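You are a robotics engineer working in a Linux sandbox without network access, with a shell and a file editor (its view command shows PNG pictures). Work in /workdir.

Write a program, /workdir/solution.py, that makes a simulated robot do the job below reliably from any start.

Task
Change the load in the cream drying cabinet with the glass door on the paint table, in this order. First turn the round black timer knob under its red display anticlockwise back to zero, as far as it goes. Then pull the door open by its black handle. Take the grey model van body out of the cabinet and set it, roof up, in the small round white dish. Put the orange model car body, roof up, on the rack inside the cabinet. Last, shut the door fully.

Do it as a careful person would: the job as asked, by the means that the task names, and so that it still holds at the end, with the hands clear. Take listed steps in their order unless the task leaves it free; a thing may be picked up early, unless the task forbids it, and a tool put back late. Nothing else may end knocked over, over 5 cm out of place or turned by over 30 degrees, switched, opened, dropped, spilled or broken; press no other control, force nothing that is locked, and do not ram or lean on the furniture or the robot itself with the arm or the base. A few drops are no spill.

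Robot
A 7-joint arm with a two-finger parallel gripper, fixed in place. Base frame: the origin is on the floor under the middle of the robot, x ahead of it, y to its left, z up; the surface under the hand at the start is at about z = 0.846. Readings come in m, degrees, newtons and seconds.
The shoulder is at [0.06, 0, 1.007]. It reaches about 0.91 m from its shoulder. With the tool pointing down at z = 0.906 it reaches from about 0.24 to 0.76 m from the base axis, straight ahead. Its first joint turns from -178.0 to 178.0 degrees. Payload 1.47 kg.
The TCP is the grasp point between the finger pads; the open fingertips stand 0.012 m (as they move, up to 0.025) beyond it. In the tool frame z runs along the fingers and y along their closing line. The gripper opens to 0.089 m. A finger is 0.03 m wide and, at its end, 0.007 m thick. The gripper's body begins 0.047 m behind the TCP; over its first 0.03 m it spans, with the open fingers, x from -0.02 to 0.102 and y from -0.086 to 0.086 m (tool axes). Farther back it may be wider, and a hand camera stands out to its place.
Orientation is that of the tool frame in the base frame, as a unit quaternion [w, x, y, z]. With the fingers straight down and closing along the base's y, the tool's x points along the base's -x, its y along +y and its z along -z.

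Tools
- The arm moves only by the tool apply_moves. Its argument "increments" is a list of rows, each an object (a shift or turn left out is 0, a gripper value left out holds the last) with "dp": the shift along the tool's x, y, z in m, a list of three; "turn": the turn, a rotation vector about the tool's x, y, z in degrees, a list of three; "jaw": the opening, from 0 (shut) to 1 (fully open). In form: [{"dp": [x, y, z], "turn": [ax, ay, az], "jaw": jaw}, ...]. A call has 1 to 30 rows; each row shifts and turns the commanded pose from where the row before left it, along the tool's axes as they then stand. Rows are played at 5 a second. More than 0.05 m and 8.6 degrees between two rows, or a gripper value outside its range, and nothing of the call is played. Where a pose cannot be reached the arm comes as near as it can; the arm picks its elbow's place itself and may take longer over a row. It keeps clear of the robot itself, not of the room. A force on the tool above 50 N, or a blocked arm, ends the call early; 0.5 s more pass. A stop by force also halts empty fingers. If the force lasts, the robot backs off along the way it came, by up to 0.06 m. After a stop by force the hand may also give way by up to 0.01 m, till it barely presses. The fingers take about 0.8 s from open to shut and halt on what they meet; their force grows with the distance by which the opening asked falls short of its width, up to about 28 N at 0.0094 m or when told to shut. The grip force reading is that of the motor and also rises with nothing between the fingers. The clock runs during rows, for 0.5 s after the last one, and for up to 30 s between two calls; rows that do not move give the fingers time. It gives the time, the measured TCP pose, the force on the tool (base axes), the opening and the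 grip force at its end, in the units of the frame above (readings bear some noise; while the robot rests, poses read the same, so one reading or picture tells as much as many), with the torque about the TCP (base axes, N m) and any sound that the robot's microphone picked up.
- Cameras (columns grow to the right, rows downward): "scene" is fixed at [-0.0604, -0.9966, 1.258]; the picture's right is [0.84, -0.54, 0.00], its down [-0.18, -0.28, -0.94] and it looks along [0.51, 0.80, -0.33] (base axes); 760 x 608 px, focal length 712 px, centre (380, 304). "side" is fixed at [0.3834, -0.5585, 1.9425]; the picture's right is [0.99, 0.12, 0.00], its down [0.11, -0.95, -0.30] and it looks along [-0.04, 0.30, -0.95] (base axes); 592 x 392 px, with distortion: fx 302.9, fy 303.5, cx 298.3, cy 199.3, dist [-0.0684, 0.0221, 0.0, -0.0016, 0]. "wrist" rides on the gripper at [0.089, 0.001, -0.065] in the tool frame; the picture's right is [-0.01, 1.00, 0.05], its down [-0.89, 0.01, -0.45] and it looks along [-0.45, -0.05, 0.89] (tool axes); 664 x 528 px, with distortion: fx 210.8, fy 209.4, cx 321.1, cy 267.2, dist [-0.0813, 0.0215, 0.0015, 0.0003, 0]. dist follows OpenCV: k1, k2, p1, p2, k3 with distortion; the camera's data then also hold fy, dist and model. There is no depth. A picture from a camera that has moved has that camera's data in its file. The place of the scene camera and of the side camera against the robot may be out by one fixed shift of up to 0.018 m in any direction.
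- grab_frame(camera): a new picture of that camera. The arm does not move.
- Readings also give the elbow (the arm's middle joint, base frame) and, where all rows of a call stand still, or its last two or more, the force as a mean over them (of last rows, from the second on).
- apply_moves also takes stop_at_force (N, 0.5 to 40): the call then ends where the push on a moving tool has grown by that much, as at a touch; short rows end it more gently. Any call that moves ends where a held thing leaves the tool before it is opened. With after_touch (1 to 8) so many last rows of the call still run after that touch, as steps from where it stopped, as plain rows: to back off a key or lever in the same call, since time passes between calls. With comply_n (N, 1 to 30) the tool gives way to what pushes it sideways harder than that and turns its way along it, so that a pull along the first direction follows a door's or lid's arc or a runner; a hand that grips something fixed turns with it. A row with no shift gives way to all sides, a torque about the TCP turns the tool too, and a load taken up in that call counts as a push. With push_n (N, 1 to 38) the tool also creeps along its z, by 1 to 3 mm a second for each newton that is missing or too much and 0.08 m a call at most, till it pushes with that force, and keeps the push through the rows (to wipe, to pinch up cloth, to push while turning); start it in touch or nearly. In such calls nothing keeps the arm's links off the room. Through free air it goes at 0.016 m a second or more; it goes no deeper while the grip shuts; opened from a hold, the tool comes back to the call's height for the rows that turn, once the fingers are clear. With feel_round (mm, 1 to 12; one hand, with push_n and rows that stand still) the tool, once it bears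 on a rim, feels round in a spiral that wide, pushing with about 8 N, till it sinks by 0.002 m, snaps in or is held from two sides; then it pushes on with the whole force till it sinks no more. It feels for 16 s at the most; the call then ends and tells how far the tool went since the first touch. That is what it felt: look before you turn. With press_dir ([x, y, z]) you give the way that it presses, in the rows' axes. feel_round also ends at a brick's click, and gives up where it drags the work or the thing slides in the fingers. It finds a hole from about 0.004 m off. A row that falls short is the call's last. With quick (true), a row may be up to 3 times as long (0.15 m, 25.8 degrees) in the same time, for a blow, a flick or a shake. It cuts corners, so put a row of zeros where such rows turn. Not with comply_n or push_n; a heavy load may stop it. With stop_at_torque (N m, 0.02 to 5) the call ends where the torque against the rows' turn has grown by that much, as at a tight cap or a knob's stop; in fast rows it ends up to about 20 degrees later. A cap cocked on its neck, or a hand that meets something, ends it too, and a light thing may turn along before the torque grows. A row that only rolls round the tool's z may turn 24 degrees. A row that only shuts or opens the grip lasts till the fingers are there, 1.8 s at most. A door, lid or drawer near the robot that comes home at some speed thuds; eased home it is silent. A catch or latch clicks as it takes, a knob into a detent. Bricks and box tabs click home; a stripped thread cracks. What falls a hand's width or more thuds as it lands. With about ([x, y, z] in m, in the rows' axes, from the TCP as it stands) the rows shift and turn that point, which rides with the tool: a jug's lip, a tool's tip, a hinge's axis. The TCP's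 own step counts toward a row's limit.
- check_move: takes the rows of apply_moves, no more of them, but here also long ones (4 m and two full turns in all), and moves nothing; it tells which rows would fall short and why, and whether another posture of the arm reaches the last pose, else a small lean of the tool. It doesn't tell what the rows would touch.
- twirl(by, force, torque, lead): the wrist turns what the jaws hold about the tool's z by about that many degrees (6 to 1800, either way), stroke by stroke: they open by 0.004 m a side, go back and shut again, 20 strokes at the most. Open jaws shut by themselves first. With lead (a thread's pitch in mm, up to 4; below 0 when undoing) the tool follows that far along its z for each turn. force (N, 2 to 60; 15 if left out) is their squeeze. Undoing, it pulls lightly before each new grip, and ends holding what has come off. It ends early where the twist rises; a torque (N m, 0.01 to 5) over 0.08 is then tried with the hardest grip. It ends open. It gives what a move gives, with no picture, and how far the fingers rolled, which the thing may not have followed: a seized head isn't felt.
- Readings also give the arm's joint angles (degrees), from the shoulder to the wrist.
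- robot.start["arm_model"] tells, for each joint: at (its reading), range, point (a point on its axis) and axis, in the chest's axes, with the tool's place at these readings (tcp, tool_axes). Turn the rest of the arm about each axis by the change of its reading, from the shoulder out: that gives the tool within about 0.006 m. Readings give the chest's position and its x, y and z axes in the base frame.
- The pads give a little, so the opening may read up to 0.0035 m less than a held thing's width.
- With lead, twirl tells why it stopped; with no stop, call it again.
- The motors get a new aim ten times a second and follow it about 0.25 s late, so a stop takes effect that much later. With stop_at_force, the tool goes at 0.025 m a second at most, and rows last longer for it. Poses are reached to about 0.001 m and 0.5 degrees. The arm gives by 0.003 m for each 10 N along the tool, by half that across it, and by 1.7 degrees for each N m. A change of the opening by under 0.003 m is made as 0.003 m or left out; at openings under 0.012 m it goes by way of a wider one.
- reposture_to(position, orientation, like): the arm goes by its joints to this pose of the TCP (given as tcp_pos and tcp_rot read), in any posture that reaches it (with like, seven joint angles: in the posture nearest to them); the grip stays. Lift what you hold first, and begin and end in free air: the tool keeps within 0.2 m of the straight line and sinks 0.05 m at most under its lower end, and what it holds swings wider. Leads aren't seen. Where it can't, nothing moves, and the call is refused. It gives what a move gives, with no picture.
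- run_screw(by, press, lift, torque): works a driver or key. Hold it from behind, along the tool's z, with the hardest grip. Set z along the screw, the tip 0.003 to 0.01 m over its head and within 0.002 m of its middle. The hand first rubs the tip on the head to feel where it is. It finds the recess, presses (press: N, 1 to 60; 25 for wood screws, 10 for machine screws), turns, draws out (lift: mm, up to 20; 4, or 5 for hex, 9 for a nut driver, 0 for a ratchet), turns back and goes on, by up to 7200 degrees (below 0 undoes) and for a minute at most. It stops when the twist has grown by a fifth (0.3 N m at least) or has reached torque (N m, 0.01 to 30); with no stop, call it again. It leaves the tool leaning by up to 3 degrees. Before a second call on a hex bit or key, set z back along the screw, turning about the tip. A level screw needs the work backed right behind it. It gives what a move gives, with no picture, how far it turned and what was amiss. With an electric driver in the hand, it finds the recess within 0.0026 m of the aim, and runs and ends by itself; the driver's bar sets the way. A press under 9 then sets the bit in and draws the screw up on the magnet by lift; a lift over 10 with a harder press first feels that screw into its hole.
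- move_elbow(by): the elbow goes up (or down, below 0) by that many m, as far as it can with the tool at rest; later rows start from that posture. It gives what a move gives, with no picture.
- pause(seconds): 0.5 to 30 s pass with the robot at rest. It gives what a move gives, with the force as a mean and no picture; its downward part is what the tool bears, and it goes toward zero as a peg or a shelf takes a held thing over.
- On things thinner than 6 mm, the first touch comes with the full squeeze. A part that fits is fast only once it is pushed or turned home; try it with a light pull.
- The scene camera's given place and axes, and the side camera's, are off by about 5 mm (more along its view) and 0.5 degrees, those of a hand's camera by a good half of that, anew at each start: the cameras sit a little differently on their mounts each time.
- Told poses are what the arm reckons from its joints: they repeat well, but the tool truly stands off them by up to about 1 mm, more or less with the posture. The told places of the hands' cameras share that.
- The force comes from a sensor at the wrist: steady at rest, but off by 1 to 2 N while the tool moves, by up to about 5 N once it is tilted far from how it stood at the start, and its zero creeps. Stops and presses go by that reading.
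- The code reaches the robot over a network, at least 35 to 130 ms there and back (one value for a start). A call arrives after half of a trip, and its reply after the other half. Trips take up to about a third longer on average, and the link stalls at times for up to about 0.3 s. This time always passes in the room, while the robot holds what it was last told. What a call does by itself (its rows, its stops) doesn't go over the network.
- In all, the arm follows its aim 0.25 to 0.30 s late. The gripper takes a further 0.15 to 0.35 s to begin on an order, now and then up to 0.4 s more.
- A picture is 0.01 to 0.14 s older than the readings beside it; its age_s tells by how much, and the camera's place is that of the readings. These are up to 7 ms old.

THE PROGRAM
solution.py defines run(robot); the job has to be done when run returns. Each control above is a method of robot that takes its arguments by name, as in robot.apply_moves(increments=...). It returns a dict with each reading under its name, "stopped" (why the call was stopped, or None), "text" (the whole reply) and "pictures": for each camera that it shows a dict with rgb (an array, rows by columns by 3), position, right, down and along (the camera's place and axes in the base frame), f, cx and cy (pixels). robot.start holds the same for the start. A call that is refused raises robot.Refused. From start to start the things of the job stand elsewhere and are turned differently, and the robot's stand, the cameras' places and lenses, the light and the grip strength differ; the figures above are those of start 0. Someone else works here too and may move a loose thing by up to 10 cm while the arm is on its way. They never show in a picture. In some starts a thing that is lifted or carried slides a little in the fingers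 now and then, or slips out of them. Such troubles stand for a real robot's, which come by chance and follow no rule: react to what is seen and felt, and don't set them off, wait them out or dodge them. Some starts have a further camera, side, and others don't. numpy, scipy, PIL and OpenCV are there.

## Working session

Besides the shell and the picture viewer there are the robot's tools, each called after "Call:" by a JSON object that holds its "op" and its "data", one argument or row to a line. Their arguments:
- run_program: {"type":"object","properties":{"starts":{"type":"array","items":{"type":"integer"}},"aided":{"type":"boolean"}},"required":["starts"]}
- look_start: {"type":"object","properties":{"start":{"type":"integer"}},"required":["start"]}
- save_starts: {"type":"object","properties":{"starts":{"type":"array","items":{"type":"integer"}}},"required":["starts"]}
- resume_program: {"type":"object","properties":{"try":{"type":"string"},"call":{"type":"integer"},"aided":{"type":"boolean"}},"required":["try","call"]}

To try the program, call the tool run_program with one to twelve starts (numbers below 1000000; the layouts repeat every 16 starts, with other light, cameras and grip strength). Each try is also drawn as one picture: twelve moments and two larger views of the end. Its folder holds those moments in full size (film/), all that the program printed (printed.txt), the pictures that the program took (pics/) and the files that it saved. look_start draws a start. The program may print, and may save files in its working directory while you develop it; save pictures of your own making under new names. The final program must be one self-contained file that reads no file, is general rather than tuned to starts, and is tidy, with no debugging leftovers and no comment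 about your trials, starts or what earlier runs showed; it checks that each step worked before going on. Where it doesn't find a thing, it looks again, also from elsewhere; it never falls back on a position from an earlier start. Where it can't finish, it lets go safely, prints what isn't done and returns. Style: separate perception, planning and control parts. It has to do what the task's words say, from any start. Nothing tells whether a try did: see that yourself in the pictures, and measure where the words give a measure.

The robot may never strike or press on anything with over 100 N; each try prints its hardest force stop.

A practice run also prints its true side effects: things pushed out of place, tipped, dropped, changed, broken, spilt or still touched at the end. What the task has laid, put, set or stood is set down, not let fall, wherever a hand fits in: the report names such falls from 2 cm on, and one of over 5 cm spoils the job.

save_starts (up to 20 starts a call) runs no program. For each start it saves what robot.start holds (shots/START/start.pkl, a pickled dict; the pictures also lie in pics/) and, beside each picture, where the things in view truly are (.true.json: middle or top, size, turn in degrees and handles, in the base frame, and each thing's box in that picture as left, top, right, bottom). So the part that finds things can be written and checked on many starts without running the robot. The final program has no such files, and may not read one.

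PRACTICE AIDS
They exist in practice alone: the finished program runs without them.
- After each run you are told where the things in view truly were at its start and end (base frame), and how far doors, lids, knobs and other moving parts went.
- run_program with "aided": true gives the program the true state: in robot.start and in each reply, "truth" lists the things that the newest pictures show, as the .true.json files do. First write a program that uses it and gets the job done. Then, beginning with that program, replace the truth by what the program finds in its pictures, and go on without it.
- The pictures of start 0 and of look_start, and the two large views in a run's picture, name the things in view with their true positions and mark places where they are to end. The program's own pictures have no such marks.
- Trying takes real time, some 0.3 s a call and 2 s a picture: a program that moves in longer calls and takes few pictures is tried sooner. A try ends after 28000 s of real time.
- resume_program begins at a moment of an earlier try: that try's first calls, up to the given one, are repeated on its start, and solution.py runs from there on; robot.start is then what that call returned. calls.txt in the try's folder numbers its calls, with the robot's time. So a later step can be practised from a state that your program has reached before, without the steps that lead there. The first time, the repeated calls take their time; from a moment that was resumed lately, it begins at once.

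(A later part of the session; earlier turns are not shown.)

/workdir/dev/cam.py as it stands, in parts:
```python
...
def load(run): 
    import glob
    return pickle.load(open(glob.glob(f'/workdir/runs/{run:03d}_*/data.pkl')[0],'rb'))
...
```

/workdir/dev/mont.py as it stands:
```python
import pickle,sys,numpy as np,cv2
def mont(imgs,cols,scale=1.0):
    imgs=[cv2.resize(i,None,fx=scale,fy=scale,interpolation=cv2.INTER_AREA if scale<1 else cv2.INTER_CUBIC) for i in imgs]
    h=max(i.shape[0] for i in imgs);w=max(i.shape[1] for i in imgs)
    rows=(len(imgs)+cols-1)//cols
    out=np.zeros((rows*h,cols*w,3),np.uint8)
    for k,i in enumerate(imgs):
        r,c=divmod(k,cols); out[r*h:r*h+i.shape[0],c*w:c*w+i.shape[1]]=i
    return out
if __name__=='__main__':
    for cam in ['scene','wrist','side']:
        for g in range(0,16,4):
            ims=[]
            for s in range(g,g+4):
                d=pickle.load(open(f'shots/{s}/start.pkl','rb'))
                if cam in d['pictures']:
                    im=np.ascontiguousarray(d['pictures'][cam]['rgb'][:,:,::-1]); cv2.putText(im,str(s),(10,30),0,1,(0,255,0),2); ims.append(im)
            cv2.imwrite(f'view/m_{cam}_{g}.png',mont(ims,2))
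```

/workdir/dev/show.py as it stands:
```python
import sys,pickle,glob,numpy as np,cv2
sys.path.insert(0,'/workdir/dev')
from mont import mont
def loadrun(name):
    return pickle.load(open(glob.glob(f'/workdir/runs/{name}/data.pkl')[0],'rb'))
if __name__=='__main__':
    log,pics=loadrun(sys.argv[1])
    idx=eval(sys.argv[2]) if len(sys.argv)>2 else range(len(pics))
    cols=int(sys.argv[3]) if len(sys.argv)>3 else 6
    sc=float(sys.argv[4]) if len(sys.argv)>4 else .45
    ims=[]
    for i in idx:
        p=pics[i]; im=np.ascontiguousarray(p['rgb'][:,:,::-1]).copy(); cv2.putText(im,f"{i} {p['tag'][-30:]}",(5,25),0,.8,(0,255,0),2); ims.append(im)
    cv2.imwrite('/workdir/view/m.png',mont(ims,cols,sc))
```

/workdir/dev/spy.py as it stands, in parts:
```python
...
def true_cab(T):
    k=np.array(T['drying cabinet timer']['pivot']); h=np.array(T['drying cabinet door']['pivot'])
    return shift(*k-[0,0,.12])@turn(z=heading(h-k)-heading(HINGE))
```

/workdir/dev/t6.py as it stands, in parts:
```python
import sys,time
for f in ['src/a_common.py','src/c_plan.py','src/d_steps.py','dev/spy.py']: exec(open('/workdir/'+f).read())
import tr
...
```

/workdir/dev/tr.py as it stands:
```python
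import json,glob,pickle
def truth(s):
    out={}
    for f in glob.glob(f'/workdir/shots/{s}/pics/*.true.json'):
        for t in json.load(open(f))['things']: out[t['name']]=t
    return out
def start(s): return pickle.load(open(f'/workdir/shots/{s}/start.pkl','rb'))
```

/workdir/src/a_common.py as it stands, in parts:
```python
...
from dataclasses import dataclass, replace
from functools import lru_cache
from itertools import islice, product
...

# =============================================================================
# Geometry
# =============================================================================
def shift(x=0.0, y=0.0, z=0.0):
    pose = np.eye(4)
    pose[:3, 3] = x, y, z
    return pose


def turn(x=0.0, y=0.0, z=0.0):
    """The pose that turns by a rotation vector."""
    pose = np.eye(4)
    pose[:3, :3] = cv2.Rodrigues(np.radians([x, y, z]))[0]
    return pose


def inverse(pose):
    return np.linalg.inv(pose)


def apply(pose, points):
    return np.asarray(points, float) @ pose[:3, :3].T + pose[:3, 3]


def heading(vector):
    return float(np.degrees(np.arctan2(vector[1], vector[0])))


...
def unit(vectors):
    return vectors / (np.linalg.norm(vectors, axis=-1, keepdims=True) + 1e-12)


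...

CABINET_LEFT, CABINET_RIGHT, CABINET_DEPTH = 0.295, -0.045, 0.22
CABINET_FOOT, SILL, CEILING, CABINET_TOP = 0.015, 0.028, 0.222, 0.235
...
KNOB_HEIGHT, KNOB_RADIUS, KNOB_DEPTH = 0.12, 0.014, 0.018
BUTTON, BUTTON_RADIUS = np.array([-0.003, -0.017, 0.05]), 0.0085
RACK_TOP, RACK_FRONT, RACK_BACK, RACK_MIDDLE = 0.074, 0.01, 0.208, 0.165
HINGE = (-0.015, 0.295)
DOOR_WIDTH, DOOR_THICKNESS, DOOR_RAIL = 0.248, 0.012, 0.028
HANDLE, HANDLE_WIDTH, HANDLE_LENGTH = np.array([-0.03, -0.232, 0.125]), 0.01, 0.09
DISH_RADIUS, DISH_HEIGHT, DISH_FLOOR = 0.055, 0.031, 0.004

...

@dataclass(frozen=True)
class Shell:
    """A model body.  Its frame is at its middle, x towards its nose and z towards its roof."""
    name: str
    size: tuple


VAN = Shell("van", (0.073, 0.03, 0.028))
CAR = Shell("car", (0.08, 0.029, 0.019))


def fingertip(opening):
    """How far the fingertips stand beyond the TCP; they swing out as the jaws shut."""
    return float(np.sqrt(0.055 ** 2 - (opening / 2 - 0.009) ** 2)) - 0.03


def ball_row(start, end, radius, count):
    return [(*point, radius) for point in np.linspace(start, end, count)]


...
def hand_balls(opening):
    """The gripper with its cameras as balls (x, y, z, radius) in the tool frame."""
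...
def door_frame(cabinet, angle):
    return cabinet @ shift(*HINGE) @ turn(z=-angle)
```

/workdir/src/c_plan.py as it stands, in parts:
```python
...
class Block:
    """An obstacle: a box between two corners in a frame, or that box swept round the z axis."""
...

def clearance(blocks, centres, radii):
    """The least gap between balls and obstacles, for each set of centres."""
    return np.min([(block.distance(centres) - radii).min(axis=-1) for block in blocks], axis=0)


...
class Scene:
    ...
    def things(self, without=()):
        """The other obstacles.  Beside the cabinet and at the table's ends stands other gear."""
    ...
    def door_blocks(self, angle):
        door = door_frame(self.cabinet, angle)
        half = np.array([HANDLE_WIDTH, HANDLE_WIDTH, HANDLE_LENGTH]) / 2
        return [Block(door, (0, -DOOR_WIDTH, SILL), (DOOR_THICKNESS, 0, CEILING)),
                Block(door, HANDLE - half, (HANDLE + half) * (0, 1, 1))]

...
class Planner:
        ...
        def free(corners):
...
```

View /workdir/view/m.png

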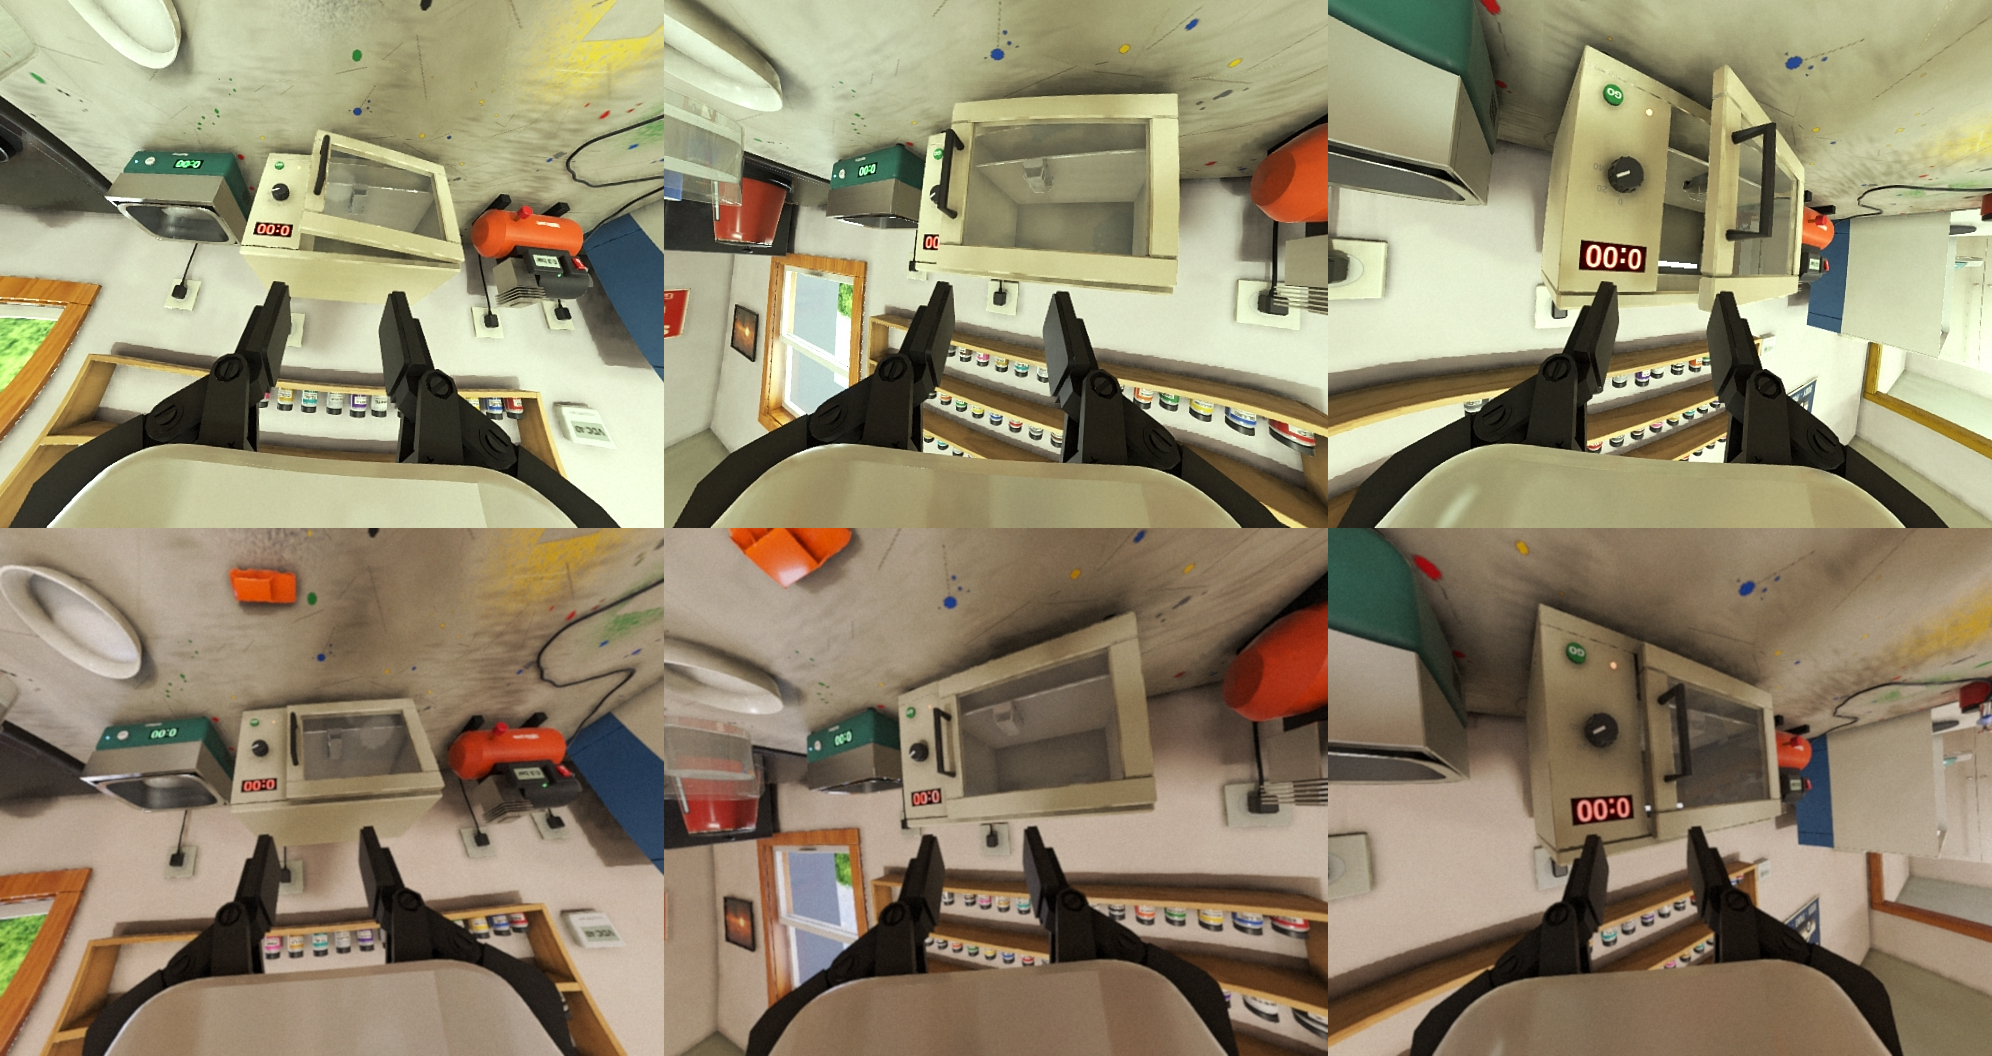

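```bash
cd /workdir && python3 - <<'EOF'
s=open('src/c_plan.py').read()
old=s[s.index('@dataclass\nclass Block'):s.index('def clearance')]
s=s.replace(old,'')
open('src/c_plan.py','w').write(s)
s=open('src/a_common.py').read()
blk=old.rstrip()+'''

    def hides(self, eye, points):
        """Whether the box is in the line of sight from an eye to each point."""
        start, ends = ((p - self.frame[:3, 3]) @ self.frame[:3, :3] for p in (eye, points))
        low, high = ((np.add(corner, inset) - start) / (ends - start + 1e-12)
                     for corner, inset in ((self.low, 0.001), (self.high, -0.001)))
        enters, leaves = np.minimum(low, high).max(axis=-1), np.maximum(low, high).min(axis=-1)
        return (enters < leaves) & (enters < 1) & (leaves > 0)


'''
mark='# =============================================================================\n# Shapes of the things'
s=s.replace(mark,blk+mark)
old=s[s.index('@dataclass(frozen=True)\nclass Shell'):s.index('def fingertip')]
s=s.replace(old,'''@dataclass(frozen=True)
class Shell:
    """A model body.  Its frame is at its middle, x towards its nose and z towards its roof."""
    name: str
    size: tuple
    orange: bool
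    belt: float  # z of the windows' lower edge
    cabin: tuple  # x of the cabin's rear and front, at the belt
    roof: tuple  # x of the roof's rear and front, and its half width
    axles: tuple  # x of the wheel arches


VAN = Shell("van", (0.073, 0.03, 0.028), False, 0.0, (-0.036, 0.028), (-0.035, 0.021, 0.0125),
            (-0.021, 0.023))
CAR = Shell("car", (0.08, 0.029, 0.019), True, 0.001, (-0.039, 0.014), (-0.036, 0.006, 0.0115),
            (-0.023, 0.025))


''')
s=s.replace("BUTTON, BUTTON_RADIUS","LAMP, LAMP_RADIUS = np.array([-0.001, 0.019, 0.05]), 0.0025\nBUTTON, BUTTON_RADIUS")
s=s.replace("DOOR_WIDTH, DOOR_THICKNESS, DOOR_RAIL = 0.248, 0.012, 0.028","DOOR_LEAF, DOOR_RAIL = ((0, -0.248, 0.027), (0.012, -0.004, 0.223)), 0.028")
open('src/a_common.py','w').write(s)
s=open('src/c_plan.py').read()
s=s.replace("Block(door, (0, -DOOR_WIDTH, SILL), (DOOR_THICKNESS, 0, CEILING))","Block(door, *DOOR_LEAF)")
open('src/c_plan.py','w').write(s)
EOF
cat > src/b1_view.py <<'EOF'
# =============================================================================
# Perception
# =============================================================================

class View:
    """A picture and the model of the camera that took it."""

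    def __init__(self, picture, mount=np.eye(4)):
        self.rgb = np.asarray(picture["rgb"], np.float32)
        self.told = shift(*picture["position"])
        self.told[:3, :3] = Rotation.from_matrix(
            np.c_[picture["right"], picture["down"], picture["along"]]).as_matrix()
        self.pose = self.told @ mount
        self.focal = np.array([picture["f"], picture.get("fy", picture["f"])])
        self.centre = np.array([picture["cx"], picture["cy"]]) - 0.5
        self.distortion = np.asarray(picture.get("dist", np.zeros(5)), float)
        self.free = np.zeros(self.rgb.shape[:2], np.float32)
        self.free[3:-3, 3:-3] = 1
        self.fields = {}

    @property
    def eye(self):
        return self.pose[:3, 3]

    def project(self, points):
        return self.pixels((points - self.eye) @ self.pose[:3, :3])

    def pixels(self, points):
        """The pixels of points in the camera's frame; far outside for those beyond its field."""
        depth = np.maximum(points[..., 2], 1e-4)
        x, y = points[..., 0] / depth, points[..., 1] / depth
        k1, k2, p1, p2, k3 = self.distortion
        r = np.minimum(x * x + y * y, 6)
        gain = 1 + r * (k1 + r * (k2 + r * k3)) + 2 * np.clip(p1 * y + p2 * x, -0.1, 0.1)
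        return np.stack([x * gain + p2 * r, y * gain + p1 * r], axis=-1) * self.focal + self.centre

    def ray(self, pixel):
        flat = cv2.undistortPointsIter(((pixel - self.centre) / self.focal).reshape(1, 1, 2),
                                       np.eye(3), self.distortion, None, None, (3, 50, 1e-9))
        return unit(self.pose[:3, :3] @ (*flat.ravel(), 1))

    def mask(self, centres, radii):
        """Leave out what is hidden by balls."""
        ring = np.radians(np.arange(0, 360, 20))[:, None]
        for centre, radius in zip(centres, radii):
            across = unit(np.cross(centre - self.eye, self.pose[:3, 0]))
            rim = np.cos(ring) * across + np.sin(ring) * unit(np.cross(centre - self.eye, across))
            outline = np.clip(self.project(centre + (1.1 * radius + 0.002) * rim), -3000, 3000)
            cv2.fillPoly(self.free, [outline.astype(np.int32)], 0)

    def sees(self, points, blocks=()):
        seen = sample(self.free, self.project(points)) > 0.5
        for block in blocks:
            seen &= ~block.hides(self.eye, points)
        return seen

    @cached_property
    def colours(self):
        """The picture smoothed, with its colour cast taken out and its pale parts at about 1."""
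        smooth = cv2.GaussianBlur(self.rgb, (0, 0), 1.0) + 4
        some = smooth[::4, ::4][self.free[::4, ::4] > 0]
        some = some[some.min(axis=1) >= np.median(some.min(axis=1))]
        return smooth / np.median(some, axis=0)

    def field(self, blur):
        """The edges' directions as doubled angles' cosine and sine, faded where they are faint."""
        if not self.fields:
            image = cv2.GaussianBlur(np.log(self.rgb + 25), (0, 0), 0.7)
            dx, dy = (cv2.Scharr(image, cv2.CV_32F, *order) / 32 for order in ((1, 0), (0, 1)))
            xx, yy, xy = (part.mean(axis=2) for part in (dx * dx, dy * dy, dx * dy))
            faint = max(4 * np.median(xx + yy), 0.012 ** 2)
            weight = self.free / (cv2.GaussianBlur(xx + yy, (0, 0), 1.5) + faint)
            self.fields[0] = np.dstack([(yy - xx) * weight, -2 * xy * weight]).astype(np.float32)
        if blur not in self.fields:
            self.fields[blur] = cv2.GaussianBlur(self.fields[0], (0, 0), blur)
        return self.fields[blur]


def sample(image, pixels):
    """An image's values at pixels; zero outside it."""
    flat = np.clip(pixels, -9, 9999).reshape(-1, 2).astype(np.float32)
    rows = np.resize(flat, (len(flat) // 1024 + 1, 1024, 2))
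    values = cv2.remap(image, rows, None, cv2.INTER_LINEAR).reshape(-1, *image.shape[2:])
    return values[:len(flat)].reshape(pixels.shape[:-1] + image.shape[2:])


def orangeness(colours):
    red, green, blue = np.moveaxis(colours + 1e-3, -1, 0)
    return np.clip(np.minimum(6 * (0.62 - blue / red), 6 * (0.85 - green / red)), 0, 1)


# An outline is an array with one row for each short piece of a solid's edges: the piece's
# middle, the piece as a vector, and the normals of the two faces that meet along it.

def loft(near, far, spacing):
    """The outline of the solid between two flat rings of corners."""
    near, far = np.array(near, float), np.array(far, float)
    cap = unit(np.cross(near, np.roll(near, -1, axis=0)).sum(axis=0))
    if cap @ (far - near).mean(axis=0) < 0:
        near, far, cap = near[::-1], far[::-1], -cap
    sides, pieces = unit(np.cross(np.roll(near, -1, axis=0) - near, far - near)), []
    for k, side in enumerate(sides):
        after = (k + 1) % len(near)
        for start, end, other in ((near[k], near[after], -cap), (far[k], far[after], cap),
                                  (near[k], far[k], sides[k - 1])):
            count = int(np.linalg.norm(end - start) / spacing + 0.9)
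            pieces += [(start + (end - start) * (n + 0.5) / count, (end - start) / count, side, other)
                       for n in range(count)]
    return np.array(pieces)


def box_outline(low, high, spacing):
    ring = [(low[1], low[2]), (high[1], low[2]), (high[1], high[2]), (low[1], high[2])]
    return loft(*([(x, y, z) for y, z in ring] for x in (low[0], high[0])), spacing)


def circle(radius, count):
    angles = np.linspace(0, 2 * np.pi, count, endpoint=False)
    return radius / np.cos(np.pi / count) * np.c_[np.cos(angles), np.sin(angles)]


def peg_outline(tip, radius, count):
    """The outline of a round thing that stands out from the cabinet's front."""
    return loft(*([(x, y, z) for y, z in circle(radius, count) + tip[1:]] for x in (tip[0], 0)), 0.005)


def panel_outline(x, low, high, spacing):
    """The outline of a flat rectangle that faces out of the cabinet."""
    outline = box_outline((x, *low), (x + 1e-4, *high), spacing)
    outline[:, 2] = np.where(outline[:, 3, :1] < -0.5, 0, outline[:, 2])
    return outline[outline[:, 3, 0] < -0.5]


def traces(view, outline, poses):
    """How an outline shows at each pose: its pieces' pixels and vectors, and which face the eye."""
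    relative = (inverse(view.pose) @ poses).astype(np.float32)
    axes, outline = relative[:, :3, :3], outline.astype(np.float32)
    middles = outline[:, 0] @ axes.transpose(0, 2, 1) + relative[:, None, :3, 3]
    pixels = view.pixels(middles)
    vectors = 4 * (view.pixels(middles + outline[:, 1] @ axes.transpose(0, 2, 1) / 4) - pixels)
    eyes = -np.einsum("nab,na->nb", axes, relative[:, :3, 3])
    first, second = (eyes @ outline[:, k].T > (outline[:, 0] * outline[:, k]).sum(axis=1)
                     for k in (2, 3))
    sharp = (outline[:, 2] * outline[:, 3]).sum(axis=1) < 0.6
    return pixels, vectors, (first != second) | (first & sharp)


def agreement(views, outline, poses, blur, blocks=()):
    """How well the pictures' edges run along an outline at each pose: about 0 for chance."""
    if len(poses) > 1500:
        return np.concatenate([agreement(views, outline, poses[k:k + 1500], blur, blocks)
                               for k in range(0, len(poses), 1500)])
    total, weight = 0.0, 0.0
    for view in views:
        pixels, vectors, facing = traces(view, outline, poses)
        across, down = np.moveaxis(vectors, -1, 0)
        length = np.hypot(across, down) + 1e-6
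        field = sample(view.field(blur), pixels)
        along = (field[..., 0] * (across ** 2 - down ** 2)
                 + field[..., 1] * 2 * across * down) / length ** 2
        share = np.minimum(length, 12) * facing
        share *= sample(view.free, pixels) / (share.sum(axis=1, keepdims=True) + 1e-6)
        for block in blocks:
            share *= ~block.hides(view.eye, place_all(poses, outline[:, 0]))
        total, weight = total + (along * share).sum(axis=1), weight + share.sum(axis=1)
    return total / np.maximum(weight, 0.6 + 0.15 * len(views))


def level_poses(x, y, z, yaw):
    """Upright poses from arrays of places and headings."""
    x, y, z, yaw = (part.ravel() for part in np.broadcast_arrays(x, y, z, np.radians(yaw)))
    poses = np.tile(np.eye(4), (len(x), 1, 1))
    poses[:, :3, 3] = np.c_[x, y, z]
    poses[:, :2, :2] = np.c_[np.cos(yaw), -np.sin(yaw), np.sin(yaw), np.cos(yaw)].reshape(-1, 2, 2)
    return poses


def settle(rate, pose, steps, rounds=12):
    """Shift a pose along x, y and z and turn it about the vertical while its rating grows."""
    moves = level_poses(*np.meshgrid(*[np.unique([-step, 0, step]) for step in steps]))
    for _ in range(rounds):
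        poses = shift(*pose[:3, 3]) @ moves @ shift(*-pose[:3, 3]) @ pose
        ratings = rate(poses)
        pose = poses[ratings.argmax()]
        if ratings.argmax() == len(moves) // 2:
            break
    return float(ratings.max()), pose


EOF
cat > src/b2_cabinet.py <<'EOF'
CABINET_OUTLINE = np.concatenate([
    box_outline((0, CABINET_RIGHT, CABINET_FOOT), (CABINET_DEPTH, CABINET_LEFT, CABINET_TOP), 0.015),
    panel_outline(0, (OPENING_RIGHT, SILL), (OPENING_LEFT, CEILING), 0.015),
    panel_outline(DISPLAY[0], DISPLAY[1:] - DISPLAY_SIZE / 2, DISPLAY[1:] + DISPLAY_SIZE / 2, 0.005),
    peg_outline(KNOB, KNOB_RADIUS, 20), peg_outline(BUTTON, BUTTON_RADIUS, 12)])
DOOR_OUTLINE = np.concatenate([
    box_outline(*DOOR_LEAF, 0.015), box_outline(HANDLE - HANDLE_SIZE / 2, HANDLE + HANDLE_SIZE / 2, 0.005),
    panel_outline(0, DOOR_LEAF[0, 1:] + DOOR_RAIL, DOOR_LEAF[1, 1:] - DOOR_RAIL, 0.015)])


def red_spots(view):
    """The middles of red patches, among them the display's digits."""
    red, green, blue = np.moveaxis(view.colours, -1, 0)
    mask = ((red > 1.45 * np.maximum(green, blue)) & (red > 0.3) & (view.free > 0)).astype(np.uint8)
    mask = cv2.morphologyEx(mask, cv2.MORPH_CLOSE, np.ones((9, 9), np.uint8))
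    _, _, stats, middles = cv2.connectedComponentsWithStats(mask)
    return middles[(stats[:, cv2.CC_STAT_AREA] > 12) & (stats[:, cv2.CC_STAT_AREA] < 6000)]


def panel_likeness(view, poses):
    """How much there is a dark knob and a green button on a pale panel, for each cabinet pose."""
    pale = list(product([0], (-0.028, 0.026), (0.08, 0.16)))
    spots = [KNOB + (0, 0.005, -0.005), BUTTON + (0, 0, 0.004), BUTTON - (0, 0, 0.004)] + pale
    colours = sample(view.colours, view.project(place_all(poses, np.array(spots)))) + 1e-3
    panel = np.median(colours[:, 3:].min(axis=2), axis=1)
    dark = 1 - colours[:, 0].max(axis=1) / panel
    green = (1 - colours[:, 1:3, 0] / colours[:, 1:3, 1]).max(axis=1)
    return np.clip(dark / 0.4, 0, 1) * (1 + np.clip(green / 0.3, 0, 1)) / 2 * (panel > 0.25)


def search_cabinet(view):
    """The cabinet's rough pose from one picture, with a rating, or None."""
    poses = []
    for ray in map(view.ray, red_spots(view)):
        x, y, z = (view.eye + np.geomspace(0.15, 2.5, 200)[:, None] * ray - (0, 0, DISPLAY[2])).T
        likely = (np.abs(z - TABLE_HEIGHT) < 0.04) & (np.hypot(x, y) < 1.0)
        poses += list(level_poses(*(part[likely, None] for part in (x, y, z)),
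                                  heading(ray) + np.arange(-78, 79, 3)))
    poses = np.reshape(poses, (-1, 4, 4))
    poses = poses[panel_likeness(view, poses) > 0.4] if len(poses) else poses
    if not len(poses):
        return None

    def rate(poses, blur):
        return agreement([view], CABINET_OUTLINE, poses, blur) + 0.2 * panel_likeness(view, poses)

    return max((settle(partial(rate, blur=1), pose, (0.003, 0.003, 0.0015, 1))
                for pose in poses[np.argsort(-rate(poses, 2.5))[:6]]), key=lambda found: found[0])


def search_door(views, cabinet, low, high):
    """The door's angle within a range, with its rating."""
    for step, blur in ((0.5, 1.5), (0.1, 0.7)):
        angles = np.arange(low, high, step)
        poses = np.array([door_frame(cabinet, angle) for angle in angles])
        ratings = agreement(views, DOOR_OUTLINE, poses, blur, cabinet_blocks(cabinet))
        angle = float(angles[ratings.argmax()])
        low, high = angle - 1, angle + 1
    return float(ratings.max()), angle


def nearest_edges(view, outline, pose, blocks, reach):
    """The picture's edges next to an outline: its points, their edges' pixels and normals."""
    pixels, vectors, facing = (part[0] for part in traces(view, outline, pose[None]))
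    shown = facing & view.sees(apply(pose, outline[:, 0]), blocks)
    pixels, along = pixels[shown], unit(vectors[shown])
    normals = along[:, ::-1] * (1, -1)
    offsets = np.arange(-reach - 2, reach + 2.1, 0.25)
    lines = pixels[:, None] + offsets[:, None] * normals[:, None]
    profile = np.mean([sample(view.rgb, lines + k * along[:, None]) for k in (-1.5, 0, 1.5)], axis=0)
    slope = 4 * np.linalg.norm(ndimage.gaussian_filter1d(profile, 2.8, axis=1, order=1), axis=2)
    peaks = (slope == ndimage.maximum_filter1d(slope, 5, axis=1)) & (np.abs(offsets) <= reach)
    merit = peaks * np.sqrt(slope) * np.exp(-(offsets / reach) ** 2) * (slope > 4)
    found, best = merit.max(axis=1) > 0, merit.argmax(axis=1)
    return outline[shown, 0][found], lines[found, best[found]], normals[found]


def fit_cabinet(views, cabinet, door):
    """Fit the cabinet, its door and the hand camera's seat on its bracket to the pictures' edges.

    Gives these three and the share of the edges that lie where they should."""
    count = len(views)
    spread = np.r_[[0.05] * 3, 10, 10, 0.002, 0.002, 0.003, [0.3] * 3, [0.0005] * 3 * count]

    def unpack(values):
        values = values * spread
        mount = shift(*values[5:8]) @ turn(*values[8:11])
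        cameras = [shift(*slip) @ view.told @ mount
                   for view, slip in zip(views, values[11:].reshape(count, 3))]
        return cabinet @ shift(*values[:3]) @ turn(z=values[3]), door + values[4], mount, cameras

    def misses(values, edges):
        body, angle, _, cameras = unpack(values)
        parts = product(zip(views, map(inverse, cameras)), (body, door_frame(body, angle)))
        return np.concatenate([
            ((view.pixels(apply(camera @ pose, points)) - pixels) * normals).sum(axis=1)
            for ((view, camera), pose), (points, pixels, normals) in zip(parts, edges)])

    def residuals(values, edges, scale):
        miss = misses(values, edges) / scale
        return np.r_[0.7 * np.sign(miss) * np.sqrt(np.log1p(miss ** 2)), values]

    values, shares = np.zeros(len(spread)), []
    for reach in (8, 6, 4, 3, 2, 2):
        body, angle, _, cameras = unpack(values)
        blocks, edges = cabinet_blocks(body) + door_blocks(body, angle)[:1], []
        for view, view.pose in zip(views, cameras):
            edges += [nearest_edges(view, CABINET_OUTLINE, body, blocks, reach),
                      nearest_edges(view, DOOR_OUTLINE, door_frame(body, angle), blocks, reach)]
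        values = least_squares(residuals, values, args=(edges, reach / 4), max_nfev=8).x
        shares.append(np.abs(misses(values, edges)) < 0.7)
    return (*unpack(values)[:3], shares[-1].sum() / max(len(shares[0]), 100))


EOF
python3 - <<'EOF'
s=open('src/a_common.py').read()
s=s.replace('from functools import lru_cache','from functools import cached_property, lru_cache, partial')
s=s.replace('''def heading(''','''def place_all(poses, points):
    """Points of a frame at each of several poses of that frame."""
    return points @ poses[:, :3, :3].transpose(0, 2, 1) + poses[:, None, :3, 3]


def heading(''')
old=s[s.index('CABINET_LEFT, CABINET_RIGHT, CAB'):s.index('DISH_RADIUS, DISH_HEIGHT')]
s=s.replace(old,'''TABLE_HEIGHT = 0.846  # roughly; it only bounds the search for the cabinet
CABINET_LEFT, CABINET_RIGHT, CABINET_DEPTH = 0.295, -0.045, 0.22
CABINET_FOOT, SILL, CEILING, CABINET_TOP = 0.015, 0.027, 0.223, 0.235
OPENING_LEFT, OPENING_RIGHT = 0.283, 0.045
DISPLAY, DISPLAY_SIZE = np.array([-0.001, 0.0, 0.19]), np.array([0.058, 0.022])
KNOB, KNOB_RADIUS = np.array([-0.018, 0.0, 0.12]), 0.014
BUTTON, BUTTON_RADIUS = np.array([-0.004, -0.017, 0.05]), 0.0085
RACK_TOP, RACK_FRONT, RACK_BACK, RACK_MIDDLE = 0.074, 0.01, 0.208, 0.165
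HINGE = (-0.015, 0.295)
DOOR_LEAF, DOOR_RAIL = np.array([(0, -0.248, 0.027), (0.012, -0.004, 0.223)]), 0.028
HANDLE, HANDLE_SIZE = np.array([-0.03, -0.232, 0.125]), np.array([0.01, 0.01, 0.09])
''')
s+='''def cabinet_blocks(cabinet):
    """The cabinet's control box, left wall, top and bottom."""
    right, left, depth = CABINET_RIGHT, CABINET_LEFT, CABINET_DEPTH
    return [Block(cabinet, (0, right, CABINET_FOOT), (depth, OPENING_RIGHT, CABINET_TOP)),
            Block(cabinet, (0, OPENING_LEFT, CABINET_FOOT), (depth, left, CABINET_TOP)),
            Block(cabinet, (0, right, CEILING), (depth, left, CABINET_TOP)),
            Block(cabinet, (0, right, CABINET_FOOT), (depth, left, SILL))]


def door_blocks(cabinet, angle):
    """The door's leaf and its handle."""
    door = door_frame(cabinet, angle)
    return [Block(door, *DOOR_LEAF),
            Block(door, HANDLE - HANDLE_SIZE / 2, (HANDLE + HANDLE_SIZE / 2) * (0, 1, 1))]


'''
open('src/a_common.py','w').write(s)
EOF
cat > dev/pc.py <<'EOF'
import sys,time,glob,pickle
sys.path.insert(0,'/workdir/dev')
for f in sorted(glob.glob('/workdir/src/[abcd]*.py'))+['/workdir/dev/spy.py']: exec(compile(open(f).read(),f,'exec'))
from show import loadrun,mont
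import tr
def rpose(r):
    P=shift(*r['tcp_pos']); P[:3,:3]=Rotation.from_quat(np.roll(r['tcp_rot'],-1)).as_matrix(); return P
def mkview(p,mount=np.eye(4),r=None):
    if p.get('cam','wrist')!='wrist': return View(p)
    r=r or p['reading']; v=View(p,mount); b=hand_balls(r['grip_width']); b=b[(np.abs(b[:,0])<.03)&(b[:,2]>-.1)]
    v.mask(apply(rpose(r),b[:,:3]),b[:,3]); return v
def err(true,pose):
    d=inverse(true)@pose; return np.r_[d[:3,3]*1e3,heading(d[:,0])].round(1)
def draw(v,items,scale=1,im=None):
    im=cv2.resize(np.clip(v.rgb[:,:,::-1]*(0.6+0.4*v.free[...,None])*220/np.percentile(v.rgb,97),0,255).astype(np.uint8),None,fx=scale,fy=scale,interpolation=cv2.INTER_CUBIC)
    for o,pose,blocks in items:
        px,vec,f=(x[0] for x in traces(v,o,pose[None])); f&=v.sees(apply(pose,o[:,0]),blocks)
        for a,b in zip(px[f],vec[f]):
            cv2.line(im,tuple(((a-b*.2+.5)*scale*16-8).astype(int)),tuple(((a+b*.2+.5)*scale*16-8).astype(int)),(0,255,0),1,cv2.LINE_AA,4)
    return im
def alltruth(pics):
    T={}
    for p in pics[::-1]: T.update(things(p['truth']))
    return T
RUNS=[d.split('/')[-1] for d in sorted(glob.glob('/workdir/runs/00[67]_*'))]
EOF
cat > dev/p1.py <<'EOF'
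from pc import *
L=[(str(s),tr.start(s),tr.truth(s)) for s in range(20)]+[(r,*(lambda s:(s,things(s['truth'])))(pickle.load(open(f'/workdir/runs/{r}/start.pkl','rb')))) for r in RUNS if '007' in r]
for n,st,T in L:
    cab=true_cab(T); out=[]; t=time.time()
    for c,p in st['pictures'].items():
        f=search_cabinet(mkview(dict(p,cam=c),r=st)); out.append(f'{c} '+('None' if f is None else f'{f[0]:.2f} {err(cab,f[1]).round().astype(int)}'))
    print(n[-3:],*out,f'{time.time()-t:.1f}s',sep=' | ')
EOF
cd dev; OMP_NUM_THREADS=1 python3 p1.py
```

```text
0 | scene 0.87 [ 5 10 -4  0] | wrist 0.78 [ 1 -4 -4  1] | side 0.28 [-260  654   12   83] | 0.6s
1 | scene 0.86 [ -3 -11  -2   0] | wrist 0.73 [-6 -2  2  2] | side 0.85 [  9 -10   3   0] | 0.5s
2 | scene 0.88 [ -1 -14   1   0] | wrist 0.83 [-2  5  0  0] | side 0.96 [ -1 -15   4   0] | 0.4s
3 | scene 0.90 [ 0 -1  8  0] | wrist 0.28 [-419 -592  -20  -70] | side 0.22 [-216  106   46  129] | 0.4s
4 | scene 0.90 [-11  11  -9   0] | wrist 0.98 [ 1  2 10  2] | side 0.28 [ 56 615  -5 151] | 0.4s
5 | scene 0.87 [  6 -14   6   0] | wrist 0.28 [-347  -87   35    6] | side 0.88 [19 -3 -9  0] | 0.5s
6 | scene 0.91 [-17  -7   4   0] | wrist 0.77 [ 6  6 -3  0] | side 0.91 [-12  -5  -2   0] | 0.4s
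7 | scene 0.97 [-2 -2 -3 -1] | wrist 0.75 [ 44 -15 -23  -2] | side 0.97 [  2  -3 -14   0] | 0.5s
8 | scene 0.85 [  5 -18  -4   0] | wrist 0.75 [ 6 -3 -6 -2] | side 0.08 [-175  609   24  132] | 0.4s
9 | scene 0.85 [ -4  14 -10   1] | wrist 0.81 [ 0 -1  4  2] | side None | 0.4s
10 | scene 0.94 [-12   6  -1   0] | wrist 0.84 [-10  -3   0   4] | side 0.84 [-6  4  8  0] | 0.4s
11 | scene 0.89 [14 -2 14 -1] | wrist 0.63 [-5  0  3  0] | side 0.18 [-155  576   26  147] | 0.4s
12 | scene 0.81 [-8 18  2  1] | wrist 0.72 [ 3  4 -4  0] | side None | 0.3s
13 | scene 0.84 [-5  9  3 -1] | wrist 0.32 [ 52   3 -38 -38] | side None | 0.3s
14 | scene 0.76 [ 14 -22   3   0] | wrist 0.71 [ 3  0 -2  0] | side None | 0.4s
15 | scene 0.82 [-2 -7  0  0] | wrist 0.39 [-414 -826  -42  -36] | side 1.01 [  4 -17   2   0] | 0.5s
16 | scene 0.94 [-12 -15   7   1] | wrist 0.71 [3 2 3 1] | side 0.23 [  83  453  -43 -112] | 0.4s
17 | scene 0.82 [22 17  6  1] | wrist 0.83 [ 2 -1  5  0] | side None | 0.3s
18 | scene 0.94 [10  2  9 -1] | wrist 0.89 [ 5  3 -4  0] | side 0.17 [-135   96  -40  -37] | 0.5s
19 | scene 0.80 [ 11 -12  22   0] | wrist 0.31 [-495 -258   -4  -33] | side 0.96 [ 4 -6  0  0] | 0.4s
100 | scene 0.98 [15  3  8  0] | wrist 0.39 [ 43 -40 -12 -83] | side 0.75 [ 7 -1 19  1] | 0.4s
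102 | scene 0.92 [-5  0  8 -1] | wrist 0.18 [-271  477   16   88] | side 0.16 [-261 -127   51   86] | 0.5s
103 | scene 0.84 [-3 -6 -4 -1] | wrist 0.69 [ 1  0 -4 -2] | side 0.87 [ -1 -14 -16   0] | 0.4s
104 | scene 0.81 [ 11  -3 -10   0] | wrist 0.80 [ 5 -1  0 -2] | side 0.22 [ 79 568   1 157] | 0.4s
105 | scene 0.92 [ 20   8 -11   0] | wrist 0.87 [ 4 -1 -6  1] | side 0.94 [11  0  3  0] | 0.5s
108 | scene 0.90 [-4  3 13 -1] | wrist 0.90 [ 2  2 -4  1] | side 0.97 [ 3 11  2  0] | 0.5s
109 | scene 0.89 [  7  23 -14   0] | wrist 0.71 [-4  0  9  1] | side 0.27 [-334 -104    0   24] | 0.4s
110 | scene 0.85 [ 11 -10  -5  -1] | wrist 0.73 [ 32   3 -30   1] | side None | 0.4s
t97 | scene 0.77 [-12   2   4   1] | wrist 0.64 [11  1  3  0] | side 0.84 [-9 -8 -5  0] | 0.5s
t99 | scene 0.83 [14 -1 -3 -1] | wrist 0.28 [-556 -470   33  -34] | side 0.88 [  4 -14  -7   0] | 0.4s
```

```bash
cd /workdir
cat > dev/p2.py <<'EOF'
from pc import *
res={}
for r in RUNS:
    log,pics=loadrun(r); T=alltruth(pics); cab=true_cab(T); out=[]
    first=[i for i,p in enumerate(pics) if 'open_door' in p['tag']][0]
    for idx in ([0,1,2],[i for i in range(first+1) if pics[i]['cam']=='wrist']):
        V=[mkview(pics[i]) for i in idx]; t=time.time()
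        c=search_cabinet(V[0])[1]; d=search_door(V[:1],c,-2,60)[1]
        c,d,m,q=fit_cabinet(V[:1],c,d); c,d,m,q=fit_cabinet(V,c,d)
        out.append(f"{err(cab,c)} d{d-T['drying cabinet door']['now']:.1f} m{(m[:3,3]*1e3).round(1)} q{q:.2f} {time.time()-t:.1f}s")
    res[r]=(c,d,m,idx)
    print(r[-3:],*out,sep=' | ')
pickle.dump(res,open('fits.pkl','wb'))
B=cabinet_blocks(c)+door_blocks(c,d)[:1]
cv2.imwrite('../view/m.png',mont([draw(v,[(CABINET_OUTLINE,c,B),(DOOR_OUTLINE,door_frame(c,d),B)],2)[60:740,300:1100] for v in (V[0],V[1],V[2],V[-1])],2))
EOF
cd dev; OMP_NUM_THREADS=1 python3 p2.py
```

```text
rt0 | [ 2.   2.  -0.7  0. ] d-0.8 m[ 2.  -1.2  0.7] q0.57 0.7s | [ 2.7  1.3 -1.1  0.1] d-0.2 m[ 1.1 -0.7  1.2] q0.55 1.5s
t15 | [-0.7  0.9  3.9  0. ] d-1.8 m[-1.2 -1.1 -0.5] q0.46 0.5s | [-1.2 -0.4  0.6 -0.3] d-2.6 m[-0.6 -1.6 -0.3] q0.46 1.8s
rt2 | [ 2.4  1.2  0.  -0.1] d-1.1 m[-1.5 -3.3  3.1] q0.48 0.6s | [ 0.2  0.3  0.2 -0.1] d-0.3 m[-0.7 -3.8 -0.3] q0.46 2.4s
rt5 | [ 3.8 -0.8  2.8 -0.5] d-0.3 m[ 0.7 -0.2  2.9] q0.52 0.6s | [ 1.  -1.   0.9 -0. ] d-0.4 m[-1.1 -3.1 -0.3] q0.43 1.8s
100 | [ 0.8 -1.1  1.1  0.3] d-1.1 m[ 0.  -4.3  4.7] q0.51 0.6s | [-1.3 -0.8  2.4  0.1] d-0.5 m[-0.9 -2.7  2.8] q0.55 1.5s
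102 | [1.1 1.7 0.4 0.1] d-0.0 m[ 0.7 -3.1  1.7] q0.57 0.6s | [0.4 0.9 0.4 0.1] d-0.1 m[-0.3 -2.7  0.6] q0.49 1.9s
103 | [ 0.3  0.5  2.2 -0. ] d-1.2 m[-0.9 -3.   0.7] q0.52 0.6s | [-0.1  0.8  0.5 -0.2] d-0.2 m[ 0.3 -3.4  0.5] q0.52 1.5s
104 | [1.4 0.4 0.7 0.3] d-1.0 m[-0.8 -5.3  1.1] q0.53 0.6s | [-0.   1.   2.9  0.3] d-1.0 m[-1.6 -3.  -0.7] q0.50 1.6s
105 | [2.1 0.4 0.4 0.1] d-0.8 m[ 1.5 -2.9 -2.3] q0.55 0.7s | [1.9 0.4 0.9 0.2] d-1.0 m[ 0.5 -0.5 -1.2] q0.48 2.2s
108 | [0.9 2.  1.1 0.4] d-1.8 m[-0.5 -2.4 -0.1] q0.48 0.6s | [-0.2  1.  -1.2  0.2] d-2.6 m[-0.2 -3.1 -0.5] q0.46 2.1s
109 | [ 0.6  1.8  1.1 -0. ] d-0.1 m[ 0.8 -4.5  6.8] q0.57 0.6s | [ 0.7  0.8  1.6 -0.1] d-0.0 m[ 0.3 -4.2  6.3] q0.55 1.5s
110 | [ 0.8  0.2 -1.3  0.2] d-0.3 m[ 0.7 -4.6  2.1] q0.55 0.6s | [-0.4  0.1  0.1 -0.1] d-1.2 m[ 0.6 -1.7  1.3] q0.50 2.1s
t97 | [  24.   -46.5    5.3 -114.2] d-11.1 m[ 0.5  0.3 -0.6] q0.35 0.7s | [  25.9  -44.3    2.9 -115.3] d-12.0 m[ 1.9 -0.9 -0.4] q0.29 1.5s
t99 | [1.4 0.9 2.1 0.2] d-1.2 m[-1.5 -3.  -1.5] q0.48 0.6s | [ 1.   0.6 -0.5  0.2] d0.1 m[-1.7 -4.8 -1.4] q0.49 1.9s
```

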